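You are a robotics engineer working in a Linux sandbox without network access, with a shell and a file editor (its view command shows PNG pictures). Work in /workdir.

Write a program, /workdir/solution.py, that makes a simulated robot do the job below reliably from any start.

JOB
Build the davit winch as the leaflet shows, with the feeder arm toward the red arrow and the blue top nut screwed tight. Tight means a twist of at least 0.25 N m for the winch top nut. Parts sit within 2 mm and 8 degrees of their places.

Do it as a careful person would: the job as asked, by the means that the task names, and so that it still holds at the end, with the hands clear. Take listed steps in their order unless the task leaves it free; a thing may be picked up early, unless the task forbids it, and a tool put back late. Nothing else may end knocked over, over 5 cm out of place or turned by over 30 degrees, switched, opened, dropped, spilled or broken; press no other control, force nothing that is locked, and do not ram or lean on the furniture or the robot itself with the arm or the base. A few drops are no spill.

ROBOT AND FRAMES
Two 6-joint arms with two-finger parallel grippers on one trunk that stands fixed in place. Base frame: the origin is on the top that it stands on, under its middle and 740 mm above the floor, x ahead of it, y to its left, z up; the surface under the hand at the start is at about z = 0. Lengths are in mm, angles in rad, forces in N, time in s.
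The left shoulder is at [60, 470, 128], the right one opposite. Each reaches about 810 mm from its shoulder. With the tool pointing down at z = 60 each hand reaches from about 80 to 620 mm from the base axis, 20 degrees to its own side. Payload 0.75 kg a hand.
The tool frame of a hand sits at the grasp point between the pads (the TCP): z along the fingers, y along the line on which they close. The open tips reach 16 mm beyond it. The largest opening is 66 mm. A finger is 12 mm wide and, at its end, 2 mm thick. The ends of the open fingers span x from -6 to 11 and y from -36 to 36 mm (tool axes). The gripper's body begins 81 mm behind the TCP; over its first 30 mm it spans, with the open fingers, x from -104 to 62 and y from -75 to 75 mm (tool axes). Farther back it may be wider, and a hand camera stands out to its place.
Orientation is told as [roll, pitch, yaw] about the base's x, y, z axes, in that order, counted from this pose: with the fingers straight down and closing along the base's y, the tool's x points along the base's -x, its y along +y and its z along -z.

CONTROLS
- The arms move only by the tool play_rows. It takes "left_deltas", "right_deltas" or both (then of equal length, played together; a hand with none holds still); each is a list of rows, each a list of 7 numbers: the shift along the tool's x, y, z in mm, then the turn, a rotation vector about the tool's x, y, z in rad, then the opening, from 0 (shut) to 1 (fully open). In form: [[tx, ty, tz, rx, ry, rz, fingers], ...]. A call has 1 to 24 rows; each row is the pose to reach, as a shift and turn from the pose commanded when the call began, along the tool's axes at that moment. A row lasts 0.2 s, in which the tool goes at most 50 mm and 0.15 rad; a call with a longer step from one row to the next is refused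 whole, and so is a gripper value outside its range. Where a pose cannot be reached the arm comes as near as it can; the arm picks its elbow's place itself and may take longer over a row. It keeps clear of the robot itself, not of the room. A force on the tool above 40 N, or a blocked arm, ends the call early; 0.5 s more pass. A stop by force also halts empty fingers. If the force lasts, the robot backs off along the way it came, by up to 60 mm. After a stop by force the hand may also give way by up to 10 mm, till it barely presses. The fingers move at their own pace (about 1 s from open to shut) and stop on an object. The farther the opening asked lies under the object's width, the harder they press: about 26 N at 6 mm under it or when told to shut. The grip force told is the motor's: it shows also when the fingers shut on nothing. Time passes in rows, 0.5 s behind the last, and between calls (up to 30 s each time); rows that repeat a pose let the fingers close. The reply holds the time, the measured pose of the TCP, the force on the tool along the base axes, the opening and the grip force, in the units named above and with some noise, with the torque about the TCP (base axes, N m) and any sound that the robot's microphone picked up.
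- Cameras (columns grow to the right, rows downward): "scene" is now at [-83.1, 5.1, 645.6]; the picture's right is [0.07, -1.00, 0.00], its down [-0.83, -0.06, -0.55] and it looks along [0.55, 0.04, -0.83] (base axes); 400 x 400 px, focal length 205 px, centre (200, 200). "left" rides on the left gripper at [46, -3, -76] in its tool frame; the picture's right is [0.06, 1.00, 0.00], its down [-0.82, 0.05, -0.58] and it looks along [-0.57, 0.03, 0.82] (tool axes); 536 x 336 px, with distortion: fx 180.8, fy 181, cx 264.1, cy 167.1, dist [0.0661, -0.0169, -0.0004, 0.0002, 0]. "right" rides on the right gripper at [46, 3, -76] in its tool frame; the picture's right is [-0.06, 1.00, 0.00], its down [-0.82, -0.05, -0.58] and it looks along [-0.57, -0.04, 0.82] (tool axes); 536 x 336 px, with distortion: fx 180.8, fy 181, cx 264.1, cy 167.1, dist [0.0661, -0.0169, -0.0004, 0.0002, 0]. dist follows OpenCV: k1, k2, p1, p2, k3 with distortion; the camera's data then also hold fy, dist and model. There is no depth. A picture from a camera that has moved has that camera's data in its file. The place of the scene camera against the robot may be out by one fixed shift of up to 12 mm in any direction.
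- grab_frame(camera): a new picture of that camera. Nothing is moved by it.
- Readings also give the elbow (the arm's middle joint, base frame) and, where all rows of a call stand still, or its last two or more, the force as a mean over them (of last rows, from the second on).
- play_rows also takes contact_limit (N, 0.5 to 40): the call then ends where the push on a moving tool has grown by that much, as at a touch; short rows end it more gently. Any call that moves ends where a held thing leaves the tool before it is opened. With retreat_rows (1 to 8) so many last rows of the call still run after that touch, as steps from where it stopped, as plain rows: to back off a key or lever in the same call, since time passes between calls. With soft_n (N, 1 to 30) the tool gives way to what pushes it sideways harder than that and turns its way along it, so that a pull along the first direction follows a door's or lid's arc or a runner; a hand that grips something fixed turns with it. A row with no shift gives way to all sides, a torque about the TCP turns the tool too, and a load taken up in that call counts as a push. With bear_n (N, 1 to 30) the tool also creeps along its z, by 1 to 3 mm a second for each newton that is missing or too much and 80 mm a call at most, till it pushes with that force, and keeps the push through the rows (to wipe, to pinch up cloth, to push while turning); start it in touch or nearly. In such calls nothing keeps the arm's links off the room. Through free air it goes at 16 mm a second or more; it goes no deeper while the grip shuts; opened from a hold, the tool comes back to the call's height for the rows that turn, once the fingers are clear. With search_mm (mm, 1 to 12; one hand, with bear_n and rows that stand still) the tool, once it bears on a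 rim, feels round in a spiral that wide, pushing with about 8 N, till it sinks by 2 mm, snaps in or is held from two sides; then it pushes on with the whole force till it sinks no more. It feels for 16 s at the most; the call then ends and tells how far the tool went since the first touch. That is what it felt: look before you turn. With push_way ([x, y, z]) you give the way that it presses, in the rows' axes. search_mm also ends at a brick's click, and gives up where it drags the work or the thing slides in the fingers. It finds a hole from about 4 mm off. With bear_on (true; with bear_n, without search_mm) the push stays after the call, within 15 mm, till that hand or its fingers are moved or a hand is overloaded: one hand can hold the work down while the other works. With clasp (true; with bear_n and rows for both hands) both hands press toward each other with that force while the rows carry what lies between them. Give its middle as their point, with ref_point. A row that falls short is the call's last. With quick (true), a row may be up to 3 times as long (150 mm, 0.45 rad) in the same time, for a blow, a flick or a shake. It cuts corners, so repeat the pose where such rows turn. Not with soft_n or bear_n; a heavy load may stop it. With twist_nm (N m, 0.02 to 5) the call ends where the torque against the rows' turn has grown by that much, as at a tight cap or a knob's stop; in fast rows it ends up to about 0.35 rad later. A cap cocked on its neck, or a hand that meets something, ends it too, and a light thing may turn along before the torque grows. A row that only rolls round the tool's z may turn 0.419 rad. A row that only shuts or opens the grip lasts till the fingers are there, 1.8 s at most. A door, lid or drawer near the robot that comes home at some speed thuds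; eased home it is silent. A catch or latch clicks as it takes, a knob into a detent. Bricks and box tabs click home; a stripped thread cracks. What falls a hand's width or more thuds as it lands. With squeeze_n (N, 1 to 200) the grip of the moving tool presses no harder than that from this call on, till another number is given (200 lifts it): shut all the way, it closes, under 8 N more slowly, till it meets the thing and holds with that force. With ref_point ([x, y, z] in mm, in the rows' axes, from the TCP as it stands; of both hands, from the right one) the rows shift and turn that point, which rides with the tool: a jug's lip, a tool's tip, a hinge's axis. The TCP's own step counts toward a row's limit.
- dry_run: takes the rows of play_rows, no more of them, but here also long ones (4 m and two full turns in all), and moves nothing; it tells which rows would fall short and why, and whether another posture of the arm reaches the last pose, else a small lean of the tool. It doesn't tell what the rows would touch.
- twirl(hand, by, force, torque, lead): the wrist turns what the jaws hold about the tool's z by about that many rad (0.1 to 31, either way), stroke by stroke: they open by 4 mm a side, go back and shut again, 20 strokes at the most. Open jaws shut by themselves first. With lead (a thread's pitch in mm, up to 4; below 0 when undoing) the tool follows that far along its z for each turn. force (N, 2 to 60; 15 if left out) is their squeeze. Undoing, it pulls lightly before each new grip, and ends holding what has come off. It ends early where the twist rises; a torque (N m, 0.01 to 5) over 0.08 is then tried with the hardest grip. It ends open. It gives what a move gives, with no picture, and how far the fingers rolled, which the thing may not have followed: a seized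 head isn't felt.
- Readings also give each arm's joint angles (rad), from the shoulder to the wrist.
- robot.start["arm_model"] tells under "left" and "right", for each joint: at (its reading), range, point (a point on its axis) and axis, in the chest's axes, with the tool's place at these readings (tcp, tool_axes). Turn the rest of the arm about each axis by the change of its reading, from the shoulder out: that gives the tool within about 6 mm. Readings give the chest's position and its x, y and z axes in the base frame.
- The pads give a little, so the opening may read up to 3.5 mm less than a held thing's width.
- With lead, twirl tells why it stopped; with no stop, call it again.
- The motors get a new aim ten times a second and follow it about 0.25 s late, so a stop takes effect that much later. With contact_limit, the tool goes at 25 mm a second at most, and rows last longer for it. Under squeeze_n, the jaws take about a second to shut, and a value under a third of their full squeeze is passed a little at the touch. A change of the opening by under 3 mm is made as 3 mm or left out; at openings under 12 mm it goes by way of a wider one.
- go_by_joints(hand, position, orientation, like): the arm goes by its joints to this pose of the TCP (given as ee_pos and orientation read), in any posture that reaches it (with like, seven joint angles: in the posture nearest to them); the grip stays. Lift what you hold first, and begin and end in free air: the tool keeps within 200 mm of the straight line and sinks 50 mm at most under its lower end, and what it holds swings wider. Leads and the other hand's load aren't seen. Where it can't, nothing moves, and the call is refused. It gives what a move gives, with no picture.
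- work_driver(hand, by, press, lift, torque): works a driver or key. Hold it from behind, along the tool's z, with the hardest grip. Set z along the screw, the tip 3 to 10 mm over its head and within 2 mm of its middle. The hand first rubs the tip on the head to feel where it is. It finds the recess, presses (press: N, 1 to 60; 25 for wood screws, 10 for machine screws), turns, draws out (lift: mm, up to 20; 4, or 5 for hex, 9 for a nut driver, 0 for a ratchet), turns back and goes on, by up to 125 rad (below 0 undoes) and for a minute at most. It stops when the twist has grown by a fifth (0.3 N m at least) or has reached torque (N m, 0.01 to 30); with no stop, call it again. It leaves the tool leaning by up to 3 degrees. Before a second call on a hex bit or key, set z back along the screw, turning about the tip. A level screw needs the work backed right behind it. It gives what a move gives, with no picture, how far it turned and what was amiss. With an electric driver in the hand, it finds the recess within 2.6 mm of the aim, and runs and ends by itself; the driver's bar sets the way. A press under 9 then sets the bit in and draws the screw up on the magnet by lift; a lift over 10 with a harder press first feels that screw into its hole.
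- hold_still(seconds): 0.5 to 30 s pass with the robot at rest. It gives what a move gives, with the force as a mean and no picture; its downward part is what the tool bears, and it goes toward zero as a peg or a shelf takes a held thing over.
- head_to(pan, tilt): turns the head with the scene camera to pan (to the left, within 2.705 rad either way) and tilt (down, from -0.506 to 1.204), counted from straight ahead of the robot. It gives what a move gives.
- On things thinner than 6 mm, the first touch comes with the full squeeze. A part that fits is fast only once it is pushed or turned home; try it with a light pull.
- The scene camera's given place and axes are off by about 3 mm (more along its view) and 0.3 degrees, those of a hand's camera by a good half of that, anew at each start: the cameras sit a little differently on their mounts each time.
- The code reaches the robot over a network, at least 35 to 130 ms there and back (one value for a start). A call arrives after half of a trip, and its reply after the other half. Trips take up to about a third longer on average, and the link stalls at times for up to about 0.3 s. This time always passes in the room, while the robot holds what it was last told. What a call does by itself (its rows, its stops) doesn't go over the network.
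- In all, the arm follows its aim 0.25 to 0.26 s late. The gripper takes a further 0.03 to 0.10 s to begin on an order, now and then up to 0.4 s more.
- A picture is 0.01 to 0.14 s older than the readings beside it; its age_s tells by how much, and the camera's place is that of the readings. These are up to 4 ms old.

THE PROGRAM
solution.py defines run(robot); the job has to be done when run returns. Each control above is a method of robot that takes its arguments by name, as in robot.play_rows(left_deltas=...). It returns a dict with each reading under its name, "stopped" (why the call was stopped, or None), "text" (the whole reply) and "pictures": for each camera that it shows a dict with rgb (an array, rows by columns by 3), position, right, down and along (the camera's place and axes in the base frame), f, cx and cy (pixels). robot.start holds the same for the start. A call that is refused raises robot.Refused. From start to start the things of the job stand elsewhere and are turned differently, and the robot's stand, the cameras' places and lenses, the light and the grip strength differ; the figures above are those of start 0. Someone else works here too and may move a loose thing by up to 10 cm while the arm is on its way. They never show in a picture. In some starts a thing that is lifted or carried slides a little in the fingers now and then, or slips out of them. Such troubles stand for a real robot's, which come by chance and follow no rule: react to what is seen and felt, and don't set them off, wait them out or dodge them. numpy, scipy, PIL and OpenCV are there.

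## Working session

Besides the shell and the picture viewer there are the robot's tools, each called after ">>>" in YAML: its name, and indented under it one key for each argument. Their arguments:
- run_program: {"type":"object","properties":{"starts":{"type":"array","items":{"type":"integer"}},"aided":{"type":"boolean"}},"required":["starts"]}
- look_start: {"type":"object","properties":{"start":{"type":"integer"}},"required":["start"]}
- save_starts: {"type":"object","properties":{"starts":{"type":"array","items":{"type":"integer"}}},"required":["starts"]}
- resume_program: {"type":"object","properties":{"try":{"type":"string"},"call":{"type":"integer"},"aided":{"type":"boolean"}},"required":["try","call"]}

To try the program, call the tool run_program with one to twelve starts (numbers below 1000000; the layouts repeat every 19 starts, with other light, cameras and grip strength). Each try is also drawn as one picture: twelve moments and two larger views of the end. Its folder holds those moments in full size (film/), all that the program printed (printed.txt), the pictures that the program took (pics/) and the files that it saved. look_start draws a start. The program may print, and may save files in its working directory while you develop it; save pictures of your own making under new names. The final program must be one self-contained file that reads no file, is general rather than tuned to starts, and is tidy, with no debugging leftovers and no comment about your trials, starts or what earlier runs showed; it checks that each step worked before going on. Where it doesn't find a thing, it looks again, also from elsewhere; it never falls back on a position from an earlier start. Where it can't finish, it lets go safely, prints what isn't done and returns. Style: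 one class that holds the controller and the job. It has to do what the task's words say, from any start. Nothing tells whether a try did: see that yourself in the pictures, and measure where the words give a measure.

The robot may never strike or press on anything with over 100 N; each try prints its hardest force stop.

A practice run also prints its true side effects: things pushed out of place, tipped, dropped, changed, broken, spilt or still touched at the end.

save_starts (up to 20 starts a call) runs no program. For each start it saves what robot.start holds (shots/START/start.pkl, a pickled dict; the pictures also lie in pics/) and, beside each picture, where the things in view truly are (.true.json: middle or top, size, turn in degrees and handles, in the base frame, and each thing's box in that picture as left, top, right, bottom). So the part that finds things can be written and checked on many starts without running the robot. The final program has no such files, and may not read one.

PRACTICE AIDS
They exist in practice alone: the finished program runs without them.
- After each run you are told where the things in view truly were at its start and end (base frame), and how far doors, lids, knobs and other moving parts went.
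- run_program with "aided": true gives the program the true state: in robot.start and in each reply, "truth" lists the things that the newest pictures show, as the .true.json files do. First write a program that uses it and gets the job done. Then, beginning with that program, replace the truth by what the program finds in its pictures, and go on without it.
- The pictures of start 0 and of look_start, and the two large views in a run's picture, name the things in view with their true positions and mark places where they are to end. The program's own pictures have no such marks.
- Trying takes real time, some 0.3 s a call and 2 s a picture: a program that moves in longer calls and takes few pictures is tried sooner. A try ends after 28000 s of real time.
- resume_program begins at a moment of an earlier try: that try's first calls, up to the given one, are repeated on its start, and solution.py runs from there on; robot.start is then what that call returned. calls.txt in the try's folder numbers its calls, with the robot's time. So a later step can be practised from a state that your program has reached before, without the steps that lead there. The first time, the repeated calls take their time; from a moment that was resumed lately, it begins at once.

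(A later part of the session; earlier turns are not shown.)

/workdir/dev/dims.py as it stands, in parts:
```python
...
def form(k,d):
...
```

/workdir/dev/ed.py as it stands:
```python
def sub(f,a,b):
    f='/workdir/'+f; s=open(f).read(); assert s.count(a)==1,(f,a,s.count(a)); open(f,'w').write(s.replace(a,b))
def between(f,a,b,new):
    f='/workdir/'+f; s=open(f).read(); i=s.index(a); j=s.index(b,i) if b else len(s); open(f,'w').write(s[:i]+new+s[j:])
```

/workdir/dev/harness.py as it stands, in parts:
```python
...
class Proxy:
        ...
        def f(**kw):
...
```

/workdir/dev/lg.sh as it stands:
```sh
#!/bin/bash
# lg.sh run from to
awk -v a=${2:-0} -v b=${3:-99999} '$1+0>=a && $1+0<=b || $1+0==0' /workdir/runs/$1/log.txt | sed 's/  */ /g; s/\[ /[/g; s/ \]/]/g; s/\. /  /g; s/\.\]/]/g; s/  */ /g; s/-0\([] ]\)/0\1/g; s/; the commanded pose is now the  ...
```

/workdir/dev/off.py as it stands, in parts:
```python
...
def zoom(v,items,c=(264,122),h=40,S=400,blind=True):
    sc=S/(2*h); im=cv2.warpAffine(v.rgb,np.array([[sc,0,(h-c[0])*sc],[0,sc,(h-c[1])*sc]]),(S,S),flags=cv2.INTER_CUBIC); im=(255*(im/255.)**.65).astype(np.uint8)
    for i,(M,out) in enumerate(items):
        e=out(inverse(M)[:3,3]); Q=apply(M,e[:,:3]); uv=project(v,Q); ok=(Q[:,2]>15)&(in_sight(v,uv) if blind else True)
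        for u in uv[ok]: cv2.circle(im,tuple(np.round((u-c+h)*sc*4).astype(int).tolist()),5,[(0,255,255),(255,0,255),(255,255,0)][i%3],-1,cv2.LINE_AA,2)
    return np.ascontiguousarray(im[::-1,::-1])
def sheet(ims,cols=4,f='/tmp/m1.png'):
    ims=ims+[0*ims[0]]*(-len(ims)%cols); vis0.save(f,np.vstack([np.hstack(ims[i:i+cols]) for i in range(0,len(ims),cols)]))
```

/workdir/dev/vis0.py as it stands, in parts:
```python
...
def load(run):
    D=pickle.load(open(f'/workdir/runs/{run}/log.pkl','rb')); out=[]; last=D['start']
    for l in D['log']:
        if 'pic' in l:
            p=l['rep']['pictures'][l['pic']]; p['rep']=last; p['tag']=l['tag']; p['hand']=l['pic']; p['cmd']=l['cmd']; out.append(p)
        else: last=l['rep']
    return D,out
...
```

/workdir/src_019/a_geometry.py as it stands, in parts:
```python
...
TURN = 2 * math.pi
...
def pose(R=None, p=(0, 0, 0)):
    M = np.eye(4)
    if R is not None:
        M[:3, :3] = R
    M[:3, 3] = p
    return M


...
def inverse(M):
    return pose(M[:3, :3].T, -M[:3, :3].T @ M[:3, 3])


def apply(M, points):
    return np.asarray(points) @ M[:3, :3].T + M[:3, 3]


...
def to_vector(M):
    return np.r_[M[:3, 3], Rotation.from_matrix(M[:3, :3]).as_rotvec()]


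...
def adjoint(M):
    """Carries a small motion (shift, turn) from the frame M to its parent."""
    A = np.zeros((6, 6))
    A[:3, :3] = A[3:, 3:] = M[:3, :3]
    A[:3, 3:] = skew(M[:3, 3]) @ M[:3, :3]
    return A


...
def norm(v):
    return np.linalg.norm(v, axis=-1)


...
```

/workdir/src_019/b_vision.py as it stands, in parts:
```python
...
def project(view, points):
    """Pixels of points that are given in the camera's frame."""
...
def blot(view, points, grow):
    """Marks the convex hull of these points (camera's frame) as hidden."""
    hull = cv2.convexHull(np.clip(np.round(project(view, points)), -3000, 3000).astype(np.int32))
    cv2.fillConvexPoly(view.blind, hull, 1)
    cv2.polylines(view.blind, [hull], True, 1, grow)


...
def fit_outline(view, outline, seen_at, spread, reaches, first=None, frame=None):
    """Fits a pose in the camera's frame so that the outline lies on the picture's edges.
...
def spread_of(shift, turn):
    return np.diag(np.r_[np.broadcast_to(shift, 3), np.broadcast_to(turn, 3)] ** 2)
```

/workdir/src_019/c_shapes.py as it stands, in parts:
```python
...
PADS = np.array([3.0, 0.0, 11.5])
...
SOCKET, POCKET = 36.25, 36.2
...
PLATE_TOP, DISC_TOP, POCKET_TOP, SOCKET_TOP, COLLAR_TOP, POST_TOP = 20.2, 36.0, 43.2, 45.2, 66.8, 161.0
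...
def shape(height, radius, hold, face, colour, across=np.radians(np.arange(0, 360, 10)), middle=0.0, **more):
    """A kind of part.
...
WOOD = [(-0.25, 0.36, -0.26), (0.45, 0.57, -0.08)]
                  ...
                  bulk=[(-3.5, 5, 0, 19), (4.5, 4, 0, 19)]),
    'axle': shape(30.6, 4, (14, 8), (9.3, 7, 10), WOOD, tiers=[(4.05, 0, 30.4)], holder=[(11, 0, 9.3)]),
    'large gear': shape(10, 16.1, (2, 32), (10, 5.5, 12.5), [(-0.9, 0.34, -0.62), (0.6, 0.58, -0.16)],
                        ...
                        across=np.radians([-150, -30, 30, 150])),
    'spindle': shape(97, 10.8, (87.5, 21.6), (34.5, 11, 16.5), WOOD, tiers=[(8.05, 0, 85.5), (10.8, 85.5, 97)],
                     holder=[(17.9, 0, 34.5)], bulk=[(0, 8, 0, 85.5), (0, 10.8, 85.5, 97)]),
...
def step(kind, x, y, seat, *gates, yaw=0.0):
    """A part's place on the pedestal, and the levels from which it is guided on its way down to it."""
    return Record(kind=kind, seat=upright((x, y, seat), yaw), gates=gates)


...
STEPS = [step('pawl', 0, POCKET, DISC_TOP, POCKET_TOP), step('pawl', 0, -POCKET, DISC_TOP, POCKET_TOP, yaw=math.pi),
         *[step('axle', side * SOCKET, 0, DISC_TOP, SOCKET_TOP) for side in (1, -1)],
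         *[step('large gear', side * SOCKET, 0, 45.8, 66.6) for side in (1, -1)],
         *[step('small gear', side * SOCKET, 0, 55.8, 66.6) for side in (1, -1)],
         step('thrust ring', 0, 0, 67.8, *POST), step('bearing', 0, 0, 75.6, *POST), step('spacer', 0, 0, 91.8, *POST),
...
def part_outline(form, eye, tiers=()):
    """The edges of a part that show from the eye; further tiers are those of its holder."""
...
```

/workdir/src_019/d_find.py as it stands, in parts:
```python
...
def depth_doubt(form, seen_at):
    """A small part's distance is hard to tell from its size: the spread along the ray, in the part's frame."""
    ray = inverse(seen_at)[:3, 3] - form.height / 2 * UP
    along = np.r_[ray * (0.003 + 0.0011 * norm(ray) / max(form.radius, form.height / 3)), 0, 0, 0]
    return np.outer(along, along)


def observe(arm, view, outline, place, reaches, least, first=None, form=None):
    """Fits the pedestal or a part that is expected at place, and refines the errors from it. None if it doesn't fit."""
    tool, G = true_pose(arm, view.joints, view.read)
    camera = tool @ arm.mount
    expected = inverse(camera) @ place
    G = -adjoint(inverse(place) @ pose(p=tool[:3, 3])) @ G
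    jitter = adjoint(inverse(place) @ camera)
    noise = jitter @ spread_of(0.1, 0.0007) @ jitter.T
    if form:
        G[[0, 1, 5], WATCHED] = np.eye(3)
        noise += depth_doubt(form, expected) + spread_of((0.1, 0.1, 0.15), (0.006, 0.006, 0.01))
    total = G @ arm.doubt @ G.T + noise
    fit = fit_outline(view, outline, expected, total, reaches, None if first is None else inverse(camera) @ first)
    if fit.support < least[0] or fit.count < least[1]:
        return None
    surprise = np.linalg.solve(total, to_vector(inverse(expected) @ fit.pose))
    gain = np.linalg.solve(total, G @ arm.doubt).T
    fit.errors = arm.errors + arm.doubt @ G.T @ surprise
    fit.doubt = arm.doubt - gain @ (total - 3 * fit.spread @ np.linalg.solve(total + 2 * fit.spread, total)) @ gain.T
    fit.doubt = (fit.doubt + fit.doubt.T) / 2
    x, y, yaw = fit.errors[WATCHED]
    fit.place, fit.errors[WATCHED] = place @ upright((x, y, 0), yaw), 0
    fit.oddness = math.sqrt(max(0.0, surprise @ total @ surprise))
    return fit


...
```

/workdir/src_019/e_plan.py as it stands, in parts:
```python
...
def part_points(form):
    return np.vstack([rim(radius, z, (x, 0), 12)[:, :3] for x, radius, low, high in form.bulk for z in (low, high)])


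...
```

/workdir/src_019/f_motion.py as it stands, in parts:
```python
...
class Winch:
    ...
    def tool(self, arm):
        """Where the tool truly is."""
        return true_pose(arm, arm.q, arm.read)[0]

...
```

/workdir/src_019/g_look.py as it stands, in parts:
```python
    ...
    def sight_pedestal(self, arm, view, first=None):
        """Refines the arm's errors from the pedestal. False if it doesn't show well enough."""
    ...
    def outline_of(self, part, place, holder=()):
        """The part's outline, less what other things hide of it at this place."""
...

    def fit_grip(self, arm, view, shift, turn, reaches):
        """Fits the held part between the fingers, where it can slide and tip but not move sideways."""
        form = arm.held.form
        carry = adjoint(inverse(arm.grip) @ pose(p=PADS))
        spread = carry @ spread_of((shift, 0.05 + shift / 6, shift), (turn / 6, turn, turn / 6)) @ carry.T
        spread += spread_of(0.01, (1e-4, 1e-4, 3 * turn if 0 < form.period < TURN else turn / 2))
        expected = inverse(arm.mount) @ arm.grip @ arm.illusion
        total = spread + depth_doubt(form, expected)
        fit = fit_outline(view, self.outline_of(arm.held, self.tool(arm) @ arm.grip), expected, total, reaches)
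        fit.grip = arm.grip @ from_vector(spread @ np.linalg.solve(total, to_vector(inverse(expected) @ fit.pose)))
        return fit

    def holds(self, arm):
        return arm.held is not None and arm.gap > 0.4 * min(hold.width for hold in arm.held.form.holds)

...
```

```bash
cd /workdir; dev/lg.sh 019_start14 405 442; echo; dev/lg.sh 019_start5 415 452
```

```text
 405 608 straight z 50.2 miss [-1.1 0.7 0.3] [0.1 0 0.3] F [0.4, 0.8, 4.2]
 405 608 nudge z 38.6 miss [-1.1 0.7 0.3] [0.1 0 0.3]
 406 608 part 0.85/92 odd 1.3 at [121 -30.5] -0.0 moved [0.1 0] arm [-0.3 0.1 0.3] | ped none 1.00
 407 610 nudge z 22.5 miss [0.8 0.2 0.1] [0 -0.1 0]
 408 610 part 0.72/78 odd 1.1 at [121 -30.4] -0.0 moved [0 0.1] arm [-0.2 0 0.2] | ped none 0.00
 409 611 nudge z 18.5 miss [-1.1 0.3 -0.2] [0 0.3 0.1]
 410 611 part 0.78/84 odd 0.6 at [121 -30.4] -0.0 moved [0 0] arm [0 0 0] | ped none 0.00
 411 613 gap 0 -> 37.7 31.7
 412 615 straight z 44.9 miss [-1 -0.7 -1.6] [-0.1 0.1 0.1] F [-0.8, 1.8, -7.6]
 413 615 watch ['0.80/63', '0.84/67'] dgrip [-0.1 -0.1 0.1] [0 -0.2 0] off [-91 -242.6 -77.7] [-0.1 0.2 45.5] | ped none 0.00
 414 618 travel right [353 74 207] miss [2.6 -3.6 -1.6]
 415 618 watch ['0.77/61', '0.65/53'] dgrip [0 0 0] [0 0 0] off [5.2 -0.7 84] [-0.2 -0.3 -0.7] | ped 0.83/70 odd 0.8 d [0.4 -0.3 0.2]
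 416 620 lower 171.0 -> 177.9 [-0.6 3.4] [-0.2 0.6 0.2] F [-9 -16 -5]
 417 620 watch ['0.68/54', '0.62/51'] dgrip [0 0 0] [0 0 0] off [-0.5 3.3 77.3] [-0.2 0.6 0.2] | ped 0.79/65 odd 0.7 d [-0.1 -0.1 0]
 418 622 lower 166.5 -> 162.6 [0.1 -0.7] [-1.8 0.1 0.5] F [2 4 4]
 419 622 watch ['0.71/56', '0.64/52'] dgrip [0 0 0] [0 0 0] off [0.4 -0.9 62.1] [-1.8 0.1 0.5] | ped 0.94/63 odd 0.5 d [0.1 -0.1 0.1]
 420 624 lower 156.0 -> 153.8 [0.7 -0.6] [-1.9 0 0.3] F [2 4 5]
 421 624 watch ['0.78/62', '0.69/55'] dgrip [0 0 0] [0 0 0] off [0.9 -0.5 52.9] [-2 0 0.4] | ped 0.94/62 odd 0.3 d [0 0 0]
 422 626 lower 148.0 -> 146.6 [-0.5 -0.3] [-2 0.1 0.4] F [1 2 4]
 423 626 watch ['0.78/62', '0.69/56'] dgrip [0 0 0] [0 0 0] off [-0.2 -0.3 45.9] [-2 0 0.4] | ped 0.95/60 odd 0.2 d [-0.1 0 0]
 424 627 lower 143.0 -> 140.6 [0.1 0.1] [-2 -0.1 0.2] F [2 5 4]
 425 627 watch ['0.68/42', '0.67/46'] dgrip [0 0 0] [0 0 0] off [0.2 0.1 40] [-2.1 0 0.3] | ped 0.95/59 odd 0.3 d [0.1 0 -0.1]
 426 629 lower 136.0 -> 134.3 [0 0.2] [-2.1 -0.1 0.2] F [3 4 4]
 427 629 watch ['0.65/36', '0.68/39'] dgrip [0 0 0] [0 0 0] off [0.1 0.2 33.6] [-2.1 0 0.3] | ped 0.85/72 odd 0.7 d [0.2 -0.1 -0.1]
 428 630 lower 106.5 -> 106.0 [0.4 0.2] [-1.9 -0.1 0.1] F [3 6 4]
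 429 630 watch ['0.59/23', '0.56/24'] dgrip [0 0 0] [0 0 0] off [0.1 0.2 5.1] [-1.9 -0.1 0.2] | ped 0.75/77 odd 1.1 d [-0.1 0.2 -0.4]
 430 632 lower 98.5 -> 100.9 [0.1 0.9] [-1.7 -0.1 0.3] F [2 3 11]
 431 632 watch ['0.63/22', '0.94/32'] dgrip [-1 0 -2.3] [0.2 -8.3 0.1] off [0.1 0.7 2.7] [6.1 2.6 0] | ped 0.79/81 odd 1.0 d [0 0.1 -0.3]
 432 634 lower 96.5 -> 103.4 [0.1 -0.8] [1.1 0 -0.5] F [-7 -12 1]
 433 634 watch ['0.55/26', '0.81/39'] dgrip [-0.5 0 -0.1] [0.2 -4.3 0] off [0.2 -0.2 3.1] [5.2 1.6 2.9] | ped 0.74/78 odd 0.7 d [0.2 0.2 0]
 434 637 lower 96.5 -> 103.6 [-0.2 -1.1] [1.3 0.3 -0.4] F [-7 -13 1]
 435 637 watch ['0.53/26', '0.75/38'] dgrip [-0.7 -0.1 1.6] [0.3 -3.1 0] off [-0.3 0.2 1.4] [4.4 1.1 -4] | ped 0.72/75 odd 1.1 d [0.2 0.2 -0.3]
 437 639 gap 45.0 -> 45.5 0.0
 438 641 straight z 146.4 miss [-1.3 -1.8 -1] [-0.1 0.1 -0.3] F [-9.4, -16.2, -3.4]
 439 641 SEEN bearing 0.77/61 [-0.4 0.4 -0.1] ped 0.79/90 odd 1.2 d [0.2 0.1 0.7]
 439 641 SNAP 12
 439 641 PLAN drum left cost 0.0 link 76 tilt 10.0 yaw -30.0 -54.9 from [450 243] to [354 76 38] 2.1s
 439 641 SETBACK drum no free way
 439 641 SNAP r0439
 440 645 straight z 329.8 miss [0.9 1.1 -0.9] [0 0.1 0.1] F [-7.5, 0.1, -7.2]

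 415 644 part 0.81/88 odd 1.4 at [127.1 -35.4] -0.0 moved [-0.1 0.1] arm [0.2 0.2 0.4] | ped none 0.00
 416 646 gap 0 -> 36.8 32.8
 417 647 straight z 43.8 miss [0.8 0.4 0.4] [0.2 -0.1 -0.4] F [1.0, 1.6, -8.1]
 418 647 watch ['0.78/62', '0.77/60'] dgrip [-0.6 -0.1 -0.1] [0 0 0] off [-48 -252.1 -75.9] [0.1 -0.1 54.6] | ped none 0.00
 419 651 travel right [358 66 206] miss [1.6 0.2 -2.1]
 420 651 watch ['0.67/53', '0.73/58'] dgrip [0 0 0] [0 0 0] off [0.8 2.8 83.8] [-0.1 -0.1 -0.2] | ped 0.69/63 odd 0.8 d [0.4 -0.2 0.3]
 421 653 lower 171.0 -> 170.5 [2.1 -1.5] [-0.3 0 0] F [10 21 4]
 422 653 watch ['0.72/57', '0.65/52'] dgrip [0 0 0] [0 0 0] off [1.9 -0.2 70.1] [-0.3 0 -0.2] | ped 0.92/60 odd 0.7 d [0.1 -0.1 0]
 423 654 lower 166.5 -> 169.3 [0.6 -2] [0 0.5 0.2] F [9 18 4]
 424 654 watch ['0.72/57', '0.78/62'] dgrip [0 0 0] [0 0 0] off [0.2 -0.6 69] [0 0.6 0.1] | ped 0.95/61 odd 0.5 d [0.1 -0.1 -0.1]
 425 656 lower 163.0 -> 163.0 [1.1 -3.5] [-0.2 0.5 0.6] F [-2 -4 -5]
 426 656 watch ['0.75/59', '0.67/53'] dgrip [0 0 0] [0 0 0] off [0.6 -2 62.8] [-0.2 0.5 0.5] | ped 0.93/62 odd 0.6 d [-0.1 -0.1 0]
 427 658 lower 156.0 -> 154.4 [0.8 -2.9] [-0.1 0.5 0.5] F [8 15 4]
 428 658 watch ['0.76/60', '0.78/62'] dgrip [0 0 0] [0 0 0] off [0.3 -1.4 54.2] [-0.1 0.5 0.4] | ped 0.93/62 odd 0.7 d [0.2 -0.1 0]
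 429 660 lower 148.0 -> 150.2 [0.5 -1.1] [0.4 0.8 0.4] F [8 16 3]
 430 660 watch ['0.82/65', '0.82/64'] dgrip [0 0 0] [0 0 0] off [-0.1 0.1 50] [0.5 0.8 0.3] | ped 0.95/63 odd 0.6 d [-0.2 0 0.1]
 431 661 lower 146.5 -> 147.8 [0.6 -1.1] [0.6 0.5 0.8] F [6 13 3]
 432 661 watch ['0.85/67', '0.90/70'] dgrip [0 0 0] [0 0 0] off [0.1 0.2 47.5] [0.7 0.5 0.7] | ped 0.95/63 odd 0.6 d [0.1 -0.1 0.1]
 433 663 lower 143.0 -> 142.3 [0.5 -1] [0.6 0.7 0.5] F [8 14 3]
 434 663 watch ['0.76/52', '0.78/54'] dgrip [0 0 0] [0 0 0] off [0.1 0.2 41.7] [0.7 0.8 0.3] | ped 0.94/59 odd 0.8 d [-0.1 0.2 0.1]
 435 665 lower 136.0 -> 137.5 [0.2 -0.6] [0.7 0.8 0.3] F [6 11 3]
 436 665 watch ['0.82/47', '0.79/46'] dgrip [0 0 0] [0 0 0] off [-0.2 0.7 37] [0.8 0.9 0.2] | ped 0.91/64 odd 0.5 d [-0.1 0.1 -0.1]
 437 666 straight z 126.4 miss [-0.4 0 -3.3] [0 0.1 0.1] F [-2.2, -4.0, 2.4]
 437 666 lower 106.5 -> 103.2 [-0.3 -0.4] [-0.1 0.1 0.1] F [-2 -4 2]
 438 666 watch ['0.49/20', '0.92/36'] dgrip [0.3 -0.2 -0.1] [0 -3 0] off [-0.6 0.8 2.4] [2.5 1.5 0] | ped 0.91/95 odd 1.2 d [-0.2 0.2 -0.4]
 439 668 lower 98.5 -> 101.1 [0.1 -1.2] [0.6 0.1 0.7] F [-6 -12 1]
 440 668 watch ['0.49/21', '0.78/32'] dgrip [-1 0.1 -2.1] [0.6 -3.8 0.1] off [-0.4 0.1 3.2] [4.2 1.7 0.3] | ped 0.80/86 odd 0.4 d [0 0.1 0.2]
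 441 670 lower 96.5 -> 103.6 [0.4 -1.6] [0.8 1.2 0.4] F [-9 -16 2]
 442 670 watch ['0.63/27', '0.77/33'] dgrip [0 0 0] [0 0 0] off [-0.1 -0.2 3.3] [0.8 1.1 3.8] | ped 0.78/83 odd 0.7 d [0.2 -0.2 0.1]
 443 673 lower 96.5 -> 103.3 [0.6 -1.5] [0.6 0.3 0.4] F [-4 -8 6]
 444 673 watch ['0.66/29', '0.77/33'] dgrip [0 0 0] [0 0 0] off [0.2 -0.2 3] [0.7 0.4 -3.1] | ped 0.78/83 odd 0.8 d [0 0.2 0.3]
 445 675 lower 96.5 -> 103.5 [0 -1.3] [1.2 1 0.3] F [-10 -18 4]
 446 675 watch ['0.49/20', '0.71/30'] dgrip [-0.7 -0.3 2.8] [0.4 -1.8 0] off [-1.3 1.4 0.6] [2.9 1.8 8.7] | ped 0.78/83 odd 0.4 d [0 -0.1 0]
 448 678 gap 44.3 -> 44.7 0.0
 449 679 straight z 145.6 miss [0.7 1.1 8.2] [0.5 -0.3 -0.1] F [-8.3, -14.7, -4.2]
 450 679 SEEN bearing 0.76/60 [-0.8 0.5 -0.3] ped 0.81/90 odd 1.1 d [0 -0.1 0.5]
 450 679 SNAP 12
 450 679 PLAN drum left cost 0.0 link 84 tilt 10.0 yaw -30.0 -54.8 from [455 238] to [360 70 38] 1.9s
 451 687 travel right [390 -480 300] miss [-0.2 -1.1 0.4]
 452 690 travel left [456 237 145] miss [3.8 0.2 4.5]
```

```bash
cd /workdir/dev; cat > e1.py <<'E'
from ed import *
sub('src/c_shapes.py',"'axle': shape(30.6, 4, (14, 8), (9.3, 7, 10), WOOD, tiers=[(4.05, 0, 30.4)]","'axle': shape(31, 4, (14, 8), (9.3, 7, 10), WOOD, tiers=[(4.05, 1.4, 30.8)]")
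sub('src/c_shapes.py',"tiers=[(8.05, 0, 85.5), (10.8, 85.5, 97)]","tiers=[(8.05, 3, 85.5), (10.8, 85.5, 96.3)]")
sub('src/c_shapes.py',"""*[step('axle', side * SOCKET, 0, DISC_TOP, SOCKET_TOP) for side in (1, -1)],
         *[step('large gear', side * SOCKET, 0, 45.8, 66.6) for side in (1, -1)],
         *[step('small gear', side * SOCKET, 0, 55.8, 66.6) for side in (1, -1)],""","""*[step('axle', side * SOCKET, 0, 36.5, SOCKET_TOP) for side in (1, -1)],
         *[step('large gear', side * SOCKET, 0, 45.8, 67.5) for side in (1, -1)],
         *[step('small gear', side * SOCKET, 0, 55.8, 67.5) for side in (1, -1)],""")
sub('src/d_find.py','''def observe(arm''','''def play_in_grip(arm, shift, turn):
    """The spread of a held part's pose: between the fingers it can slide and tip, but not move sideways."""
    carry = adjoint(inverse(arm.grip) @ pose(p=PADS))
    spread = carry @ spread_of((shift, 0.05 + shift / 6, shift), (turn / 6, turn, turn / 6)) @ carry.T
    return spread + spread_of(0.01, (1e-4, 1e-4, 3 * turn if 0 < arm.held.form.period < TURN else turn / 2))


def observe(arm''')
between('src/g_look.py','    def fit_grip','        fit = fit_outline(view, self.outline_of(arm.held','''    def fit_grip(self, arm, view, spread, reaches):
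        """Fits the held part, which may have moved in the fingers by this spread."""
        expected = inverse(arm.mount) @ arm.grip @ arm.illusion
        total = spread + depth_doubt(arm.held.form, expected)
''')
E
python3 e1.py; python3 build.py "draw=0"
cat > s4.py <<'E'
from s3h import *
import multiprocessing as mp
def take(a,f): a.grip,a.illusion=f.grip,inverse(f.grip)@a.mount@f.pose
def mk(s,t,reach,share=.55,gain=.3,first=.75):
    def V(w,a,v,k,guided):
        fit=kept=w.fit_grip(a,v,play_in_grip(a,.05,.001),(2,1.5))
        if k==0: a.seen=first
        if not guided:
            near=w.fit_grip(a,v,play_in_grip(a,s,t),reach)
            if near.support>max(.5,kept.support+(.1 if k else -.1)): fit=near
        if fit.support<share*a.seen:
            slid=w.fit_grip(a,v,spread_of((.2,.2,3),.003) if guided else play_in_grip(a,3,.12),(8,6,4,3,2,1.5))
            if slid.support>fit.support+gain and slid.count>=10: fit=slid
        if fit is not kept: take(a,fit)
        a.seen=(a.seen+fit.support)/2
        return fit.support
    return V
def V0(w,a,v,k,g): return 0
VS=dict(none=V0,n05=mk(.5,.01,(4,3,2,1.5)),n07w=mk(.7,.015,(6,4,3,2,1.5)),n1w=mk(1,.025,(6,4,3,2,1.5)),n1ww=mk(1,.03,(8,6,4,3,2,1.5)))
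def one(d):
    run=d.split('/')[-1]; out=[]
    for kind,st,seq in holds(run):
        n,w,a,v=seq[-1]; v2=Record(**v.__dict__); v2.blind=v.blind.copy()
        blot(v2,apply(inverse(a.mount)@a.grip@a.illusion,part_points(a.held.form)),5); w.sight_pedestal(a,v2); T=w.tool(a); row=[]; sup=[]
        g0=seq[0][2].grip.copy()
        for name,V in VS.items():
            g,il,seen=g0,np.eye(4),0; ss=[]
            for k,(n,w,a,v) in enumerate(seq[:-1]):
                a.grip,a.illusion,a.seen=g,il,seen; ss.append(V(w,a,v,k,False)); g,il,seen=a.grip,a.illusion,a.seen
            o=(T@g-w.pedestal@st.seat)[:2,3]; h=T[:2,1]/norm(T[:2,1]); row.append([o@(h[1],-h[0]),o@h,norm((g-g0)[:3,3]),np.degrees(to_vector(g@inverse(g0))[4])]); sup.append(ss)
        out.append((kind,run,n,row,sup))
    return out
if __name__=='__main__':
    R=collections.defaultdict(list)
    with mp.Pool(2) as p:
        for out in p.map(one,sorted(glob.glob('/workdir/runs/%s_start*'%sys.argv[1]))):
            for o in out: R[o[0]].append(o[1:])
    pickle.dump(dict(R),open('/tmp/s4.pkl','wb'))
    print(list(VS))
    for k,v in R.items():
        x=np.array([r[2] for r in v]); print('%-12s'%k,len(v),'x mean',x[...,0].mean(0).round(1),'rms',np.sqrt((x[...,0]**2).mean(0)).round(1),'max',abs(x[...,0]).max(0).round(1),'tilt max',abs(x[...,3]).max(0).round(1))
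E
sed -n '1,/^def V0/p' s3.py | head -n -1 > s3h.py; time OMP_NUM_THREADS=1 python3 s4.py 019
```

```text
['none', 'n05', 'n07w', 'n1w', 'n1ww']
pawl         24 x mean [-81.7 -81.4 -81.3 -81.2 -81.3] rms [165.5 165.2 165.1 165.  165. ] max [339.  338.5 338.3 337.9 337.9] tilt max [0.  0.4 0.9 1.6 3.2]
axle         18 x mean [0.2 0.5 0.4 0.5 0.6] rms [1.1 1.3 1.6 1.3 1.3] max [2.5 3.6 3.9 4.  4. ] tilt max [0.  2.3 0.7 1.8 2. ]
large gear   18 x mean [-0.2  0.1  0.1  0.1  0.1] rms [0.8 0.7 0.7 0.7 0.7] max [1.7 1.9 1.9 1.9 1.9] tilt max [0.  0.2 0.3 0.3 0.3]
small gear   18 x mean [-0.1 -0.  -0.  -0.  -0. ] rms [0.8 0.7 0.7 0.7 0.7] max [1.8 1.8 1.7 1.7 1.6] tilt max [0.  0.4 0.3 0.4 0.5]
thrust ring  9 x mean [-0.6 -0.2 -0.1 -0.  -0. ] rms [0.7 0.3 0.2 0.2 0.2] max [1.3 0.6 0.4 0.4 0.4] tilt max [0.  0.7 1.  1.2 1.3]
bearing      18 x mean [-0.6 -0.4 -0.3 -0.1 -0.1] rms [0.9 0.7 0.7 0.6 0.6] max [1.9 1.7 1.6 1.4 1.4] tilt max [0.  1.  1.5 2.  3.9]
spacer       9 x mean [-0.5 -0.3 -0.3 -0.2 -0.1] rms [0.8 0.8 0.9 0.9 0.9] max [1.1 1.2 1.3 1.5 1.5] tilt max [0.  0.5 1.  1.3 1.4]
drum         9 x mean [-0.7 -0.3 -0.4 -0.5 -0.5] rms [1.2 0.8 0.7 0.9 0.9] max [2.6 1.5 1.4 2.  2. ] tilt max [0.  0.3 0.5 0.5 0.5]
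black jaw    9 x mean [-0.6 -0.6 -0.7 -0.7 -0.7] rms [1.1 0.9 1.  1.  1. ] max [1.8 1.5 1.5 1.5 1.5] tilt max [0.  0.4 0.5 0.6 0.6]
grey jaw     9 x mean [ 0.1 -0.2 -0.3 -0.3 -0.3] rms [0.8 0.8 0.8 0.7 0.7] max [1.6 1.8 1.7 1.7 1.6] tilt max [0.  0.8 0.9 1.  1. ]
feeder arm   9 x mean [-0.1  0.3  0.2  0.1 -0.1] rms [0.6 0.8 0.8 0.7 0.7] max [1.1 1.6 1.5 1.3 1.2] tilt max [0.  0.2 0.4 0.7 0.9]
spindle      9 x mean [-2.  -2.  -1.3 -1.2 -1.2] rms [2.7 2.8 2.  2.  1.9] max [5.  5.  3.6 3.5 3.6] tilt max [0.  2.4 0.7 0.7 0.7]
top nut      9 x mean [-0.2 -0.1 -0.2 -0.3 -0.5] rms [0.4 0.4 0.4 0.5 0.6] max [0.7 0.7 0.8 0.9 1. ] tilt max [0.  0.3 0.4 0.6 8.3]
real	2m15.394s
user	3m57.554s
sys	0m1.466s
```

```bash
cd /workdir/dev; cat > q.py <<'E'
from off import *
R=pickle.load(open('/tmp/s4.pkl','rb'))
for k in ('spindle','axle','pawl'):
  for run,n,row,sup in R[k]:
    row=np.array(row)
    if abs(row[0,0])<20: print(k,run,n,'x',row[:,0].round(1),'tilt',row[:,3].round(1),'d',row[:,2].round(1),np.round(sup[2],2))
E
python3 q.py
```

```text
spindle 019_start0 587 x [-2.7 -4.5 -0.5 -0.4 -0.3] tilt [ 0.   2.4  0.3 -0.1 -0.1] d [0.  4.7 4.5 4.3 4.3] [0.74 0.62 0.52 0.53 0.53]
spindle 019_start1 671 x [-5.  -5.  -3.6 -3.5 -3.6] tilt [ 0.   0.  -0.7 -0.7 -0.7] d [0.  0.  1.4 1.6 1.6] [0.43 0.58 0.56 0.5  0.68]
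spindle 019_start11 602 x [0.5 0.6 0.7 0.7 0.7] tilt [ 0.  -0.1 -0.1 -0.1 -0. ] d [0.  0.2 0.3 0.5 0.5] [0.57 0.57 0.58 0.54]
spindle 019_start14 640 x [-0.1  1.1  1.1  1.2  1.2] tilt [ 0.  -0.5 -0.4 -0.3 -0.4] d [0.  1.3 1.2 1.4 1.3] [0.42 0.67 0.66 0.62 0.66]
spindle 019_start2 637 x [-2.5 -2.5 -2.5 -2.5 -1.7] tilt [ 0.   0.   0.   0.  -0.4] d [0.  0.  0.  0.  1.1] [0.46 0.42 0.31 0.27 0.4 ]
spindle 019_start3 661 x [-2.7 -1.7 -1.6 -1.5 -1.6] tilt [ 0.  -0.4 -0.4 -0.4 -0.3] d [0.  1.  1.1 1.3 1.1] [0.72 0.62 0.6  0.67 0.58]
spindle 019_start4 581 x [ 0.1 -0.5 -0.7 -0.6 -0.6] tilt [0.  0.3 0.2 0.7 0.7] d [0.  0.7 1.2 1.2 1.2] [0.64 0.48 0.56 0.48 0.47]
spindle 019_start5 610 x [-2.  -1.5 -1.5 -1.5 -1.5] tilt [ 0.  -0.1 -0.   0.   0. ] d [0.  0.5 0.5 0.6 0.6] [0.58 0.65 0.7  0.64 0.68 0.61]
spindle 019_start8 594 x [-3.7 -3.7 -3.  -3.1 -3.1] tilt [ 0.   0.  -0.3 -0.2 -0.2] d [0.  0.  0.7 0.8 0.9] [0.28 0.29 0.54 0.6  0.57]
axle 019_start0 134 x [-0.9 -0.3 -0.8 -0.4  0. ] tilt [ 0.   2.3 -0.3 -0.8 -2. ] d [0.  1.6 0.3 0.6 1. ] [0.67 0.57 0.62 0.52 0.33]
axle 019_start0 160 x [0.4 0.3 0.4 0.5 0.4] tilt [ 0.  -0.1 -0.2 -0.5 -0.5] d [0.  0.2 0.2 0.3 0.2] [1.   0.76 0.71 0.94]
axle 019_start1 127 x [-2.5 -2.1 -3.9 -1.8 -1.8] tilt [ 0.  -0.   0.3 -0.6 -0.7] d [0.  0.6 1.8 0.9 1. ] [0.55 0.45 0.61 0.61 0.65 0.74]
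axle 019_start1 211 x [-0.2  0.1  0.2  0.3  0.3] tilt [ 0.  -0.2 -0.4 -0.6 -0.6] d [0.  0.4 0.4 0.6 0.5] [1.   0.96 0.83 0.87 0.78]
axle 019_start11 113 x [0.2 0.7 0.6 0.6 0.6] tilt [ 0.  -0.1 -0.1 -0.1 -0.2] d [0.  0.7 0.6 0.8 0.8] [0.81 0.95 0.95 0.91 0.95]
axle 019_start11 149 x [0.  0.2 0.1 0.  0.1] tilt [ 0.  -0.2 -0.1 -0.1  0. ] d [0.  0.2 0.2 0.2 0.3] [0.94 0.89 0.68 0.58]
axle 019_start14 134 x [0.8 0.9 1.  1.3 1.2] tilt [ 0.  -0.1 -0.4 -1.3 -1. ] d [0.  0.2 0.3 0.6 0.5] [0.73 0.86 0.91 0.87 0.82 0.86]
axle 019_start14 165 x [-1.1 -1.1 -0.8 -0.5 -0.5] tilt [ 0.  -0.2 -0.5 -1.  -1.1] d [0.  0.2 0.4 0.8 0.8] [0.86 0.86 0.82 0.77]
axle 019_start2 135 x [1.7 2.3 2.2 2.1 2. ] tilt [0.  0.  0.1 0.3 0.4] d [0.  1.2 1.1 1.2 1.2] [0.7  0.8  0.8  0.75 0.7  0.75]
axle 019_start2 164 x [0.1 0.3 0.4 0.5 0.5] tilt [ 0.  -0.2 -0.3 -0.4 -0.5] d [0.  0.2 0.3 0.5 0.5] [1.   0.85 0.95 1.   0.95]
axle 019_start3 132 x [ 0.3  0.3  0.1 -0.3  0.3] tilt [0.  0.1 0.3 1.8 0. ] d [0.  0.2 0.3 0.7 0. ] [0.78 0.83 0.74 0.82 0.73]
axle 019_start3 158 x [0.4 0.2 0.3 0.3 0.3] tilt [ 0.  -0.  -0.1 -0.2 -0.2] d [0.  0.3 0.3 0.4 0.4] [0.95 0.9  0.9  0.95]
axle 019_start4 114 x [0.1 0.5 0.4 0.3 0.2] tilt [ 0.  -0.2 -0.2 -0.1 -0.1] d [0.  0.6 0.6 0.5 0.5] [0.64 0.64 0.86 0.71 0.7  0.72]
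axle 019_start4 143 x [2.5 3.6 3.9 4.  4. ] tilt [ 0.  -0.4 -0.7 -1.2 -1.3] d [0.  1.4 1.6 1.7 1.6] [0.88 0.71 0.76 0.82 0.65 0.8 ]
axle 019_start5 122 x [2.  2.1 2.1 2.  2. ] tilt [0.  0.  0.1 0.3 0.4] d [0.  0.3 0.4 0.4 0.4] [0.62 0.9  0.81 0.86 0.76]
axle 019_start5 151 x [-0.2 -0.7 -0.6 -0.5 -0.6] tilt [ 0.  -0.  -0.1 -0.1 -0. ] d [0.  0.7 0.8 0.8 0.8] [0.79 0.68 0.79 0.79 0.89]
axle 019_start8 139 x [ 0.  -0.   0.2  0.3  0.2] tilt [ 0.  -0.1 -0.5 -1.  -1.1] d [0.  0.3 0.4 0.5 0.4] [0.6  0.96 1.   0.88 0.8 ]
axle 019_start8 166 x [0.7 0.9 1.  1.  1.1] tilt [ 0.  -0.1 -0.2 -0.4 -0.5] d [0.  0.3 0.3 0.3 0.4] [1.   0.71 0.76 0.59]
pawl 019_start0 57 x [1.4 1.6 1.7 1.8 1.8] tilt [0.  0.1 0.7 0.9 1. ] d [0.  0.2 0.5 0.6 0.6] [0.97 0.92 0.85 0.85 0.85]
pawl 019_start0 105 x [0.9 0.9 0.9 1.1 0.8] tilt [ 0.   0.1  0.4 -1.4  0.6] d [0.  0.1 0.2 0.5 0.2] [1.   0.88 0.83 0.79]
pawl 019_start1 45 x [1.7 1.5 1.6 1.6 1.6] tilt [0.  0.1 0.1 0.7 1. ] d [0.  0.6 0.7 0.8 0.8] [0.89 0.83 0.86 0.86]
pawl 019_start1 96 x [1.8 1.9 1.9 1.9 1.9] tilt [0.  0.2 0.4 0.7 0.8] d [0.  0.1 0.1 0.2 0.1] [1.   0.9  0.93 0.9  0.93 0.96]
pawl 019_start11 57 x [2.3 2.8 3.  3.1 3. ] tilt [ 0.  -0.1 -0.   1.3  1.2] d [0.  0.8 0.9 1.2 1.1] [0.85 0.7  0.61 0.67 0.62 0.74]
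pawl 019_start11 84 x [1.3 1.3 1.5 1.5 1.5] tilt [ 0.  -0.4 -0.9 -1.5 -2.1] d [0.  0.3 0.4 0.3 0.3] [0.88 0.64 0.74 0.82]
pawl 019_start14 51 x [ 0.1 -0.4 -0.3 -0.2 -0.3] tilt [0.  0.2 0.2 0.6 1.1] d [0.  1.  1.  1.1 1.1] [0.81 0.73 0.73 0.73 0.73 0.7 ]
pawl 019_start14 103 x [2.2 2.5 2.3 2.2 2.1] tilt [0.  0.3 0.5 1.  1.1] d [0.  0.5 0.3 0.3 0.3] [1.   0.81 0.88 0.9  0.83 0.96]
pawl 019_start2 55 x [0.4 0.5 0.6 0.5 0.4] tilt [0.  0.  0.1 1.1 1.6] d [0.  0.2 0.3 0.4 0.4] [0.76 0.74 0.71 0.74 0.74 0.77]
pawl 019_start2 105 x [-0.3  0.2  0.3  0.4  0.4] tilt [0.  0.1 0.1 0.3 0.2] d [0.  0.7 0.7 0.8 0.8] [0.9  0.9  0.81 0.71 0.81]
pawl 019_start3 57 x [1.3 1.6 1.7 1.6 1.6] tilt [0.  0.  0.3 1.5 0.9] d [0.  0.4 0.6 0.5 0.5] [0.82 0.82 0.85 0.91 0.82]
pawl 019_start3 106 x [0.6 1.1 1.1 1.1 1.1] tilt [0.  0.  0.  0.1 0.1] d [0. 1. 1. 1. 1.] [1.   0.95 1.   0.95 1.   1.  ]
pawl 019_start4 53 x [2.6 2.8 2.9 3.2 2.6] tilt [0.  0.  0.1 1.5 3.2] d [0.  0.2 0.4 0.7 0.4] [0.79 0.85 0.7  0.7  0.71]
pawl 019_start4 82 x [3.9 3.9 4.  4.  4.3] tilt [ 0.  -0.  -0.1 -0.3 -1.5] d [0.  0.8 0.9 0.9 1.2] [0.74 0.74 0.68 0.76 0.83 0.84]
pawl 019_start5 55 x [0.8 1.4 1.7 1.6 1.5] tilt [ 0.  -0.1  0.7  1.1  1.4] d [0.  0.7 1.1 0.9 0.9] [0.95 0.85 0.82 0.79 0.83]
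pawl 019_start5 89 x [1.8 1.9 1.7 1.8 1.8] tilt [0.  0.1 0.  0.2 0.2] d [0.  0.4 0.3 0.4 0.4] [1.   0.67 0.92 0.98 0.9  0.76 0.9 ]
pawl 019_start8 53 x [0.6 1.1 1.3 1.4 1.4] tilt [ 0.  -0.1  0.   1.6  1.9] d [0.  0.7 0.8 1.1 1.1] [0.84 0.61 0.74 0.74 0.58 0.67]
pawl 019_start8 103 x [0.8 1.  1.1 1.3 0.9] tilt [ 0.   0.1  0.2 -1.   0.9] d [0.  0.4 0.4 0.5 0.4] [1.   0.83 0.93 0.83 0.89]
```

```bash
cd /workdir/dev; cat > q.py <<'E'
from s3h import *
ims=[]
for run,n in (('019_start1',671),('019_start8',594),('019_start2',637),('019_start11',602)):
    pass
for run in ('019_start1','019_start8','019_start2','019_start11'):
    for kind,st,seq in holds(run):
        if kind!='spindle': continue
        g0=seq[0][2].grip.copy()
        for n,w,a,v in (seq[0],seq[1],seq[-2]):
            M=inverse(a.mount)@g0; c=project(v,apply(M,(0,0,40)))
            im=zoom(v,[(M,lambda e:part_outline(a.held.form,e))],c=c,h=45,S=400); cv2.putText(im,'%s %d'%(run,n),(5,20),0,.6,(255,255,0),2); ims.append(im)
sheet(ims,3)
E
python3 q.py
```

```text
(no output)
```

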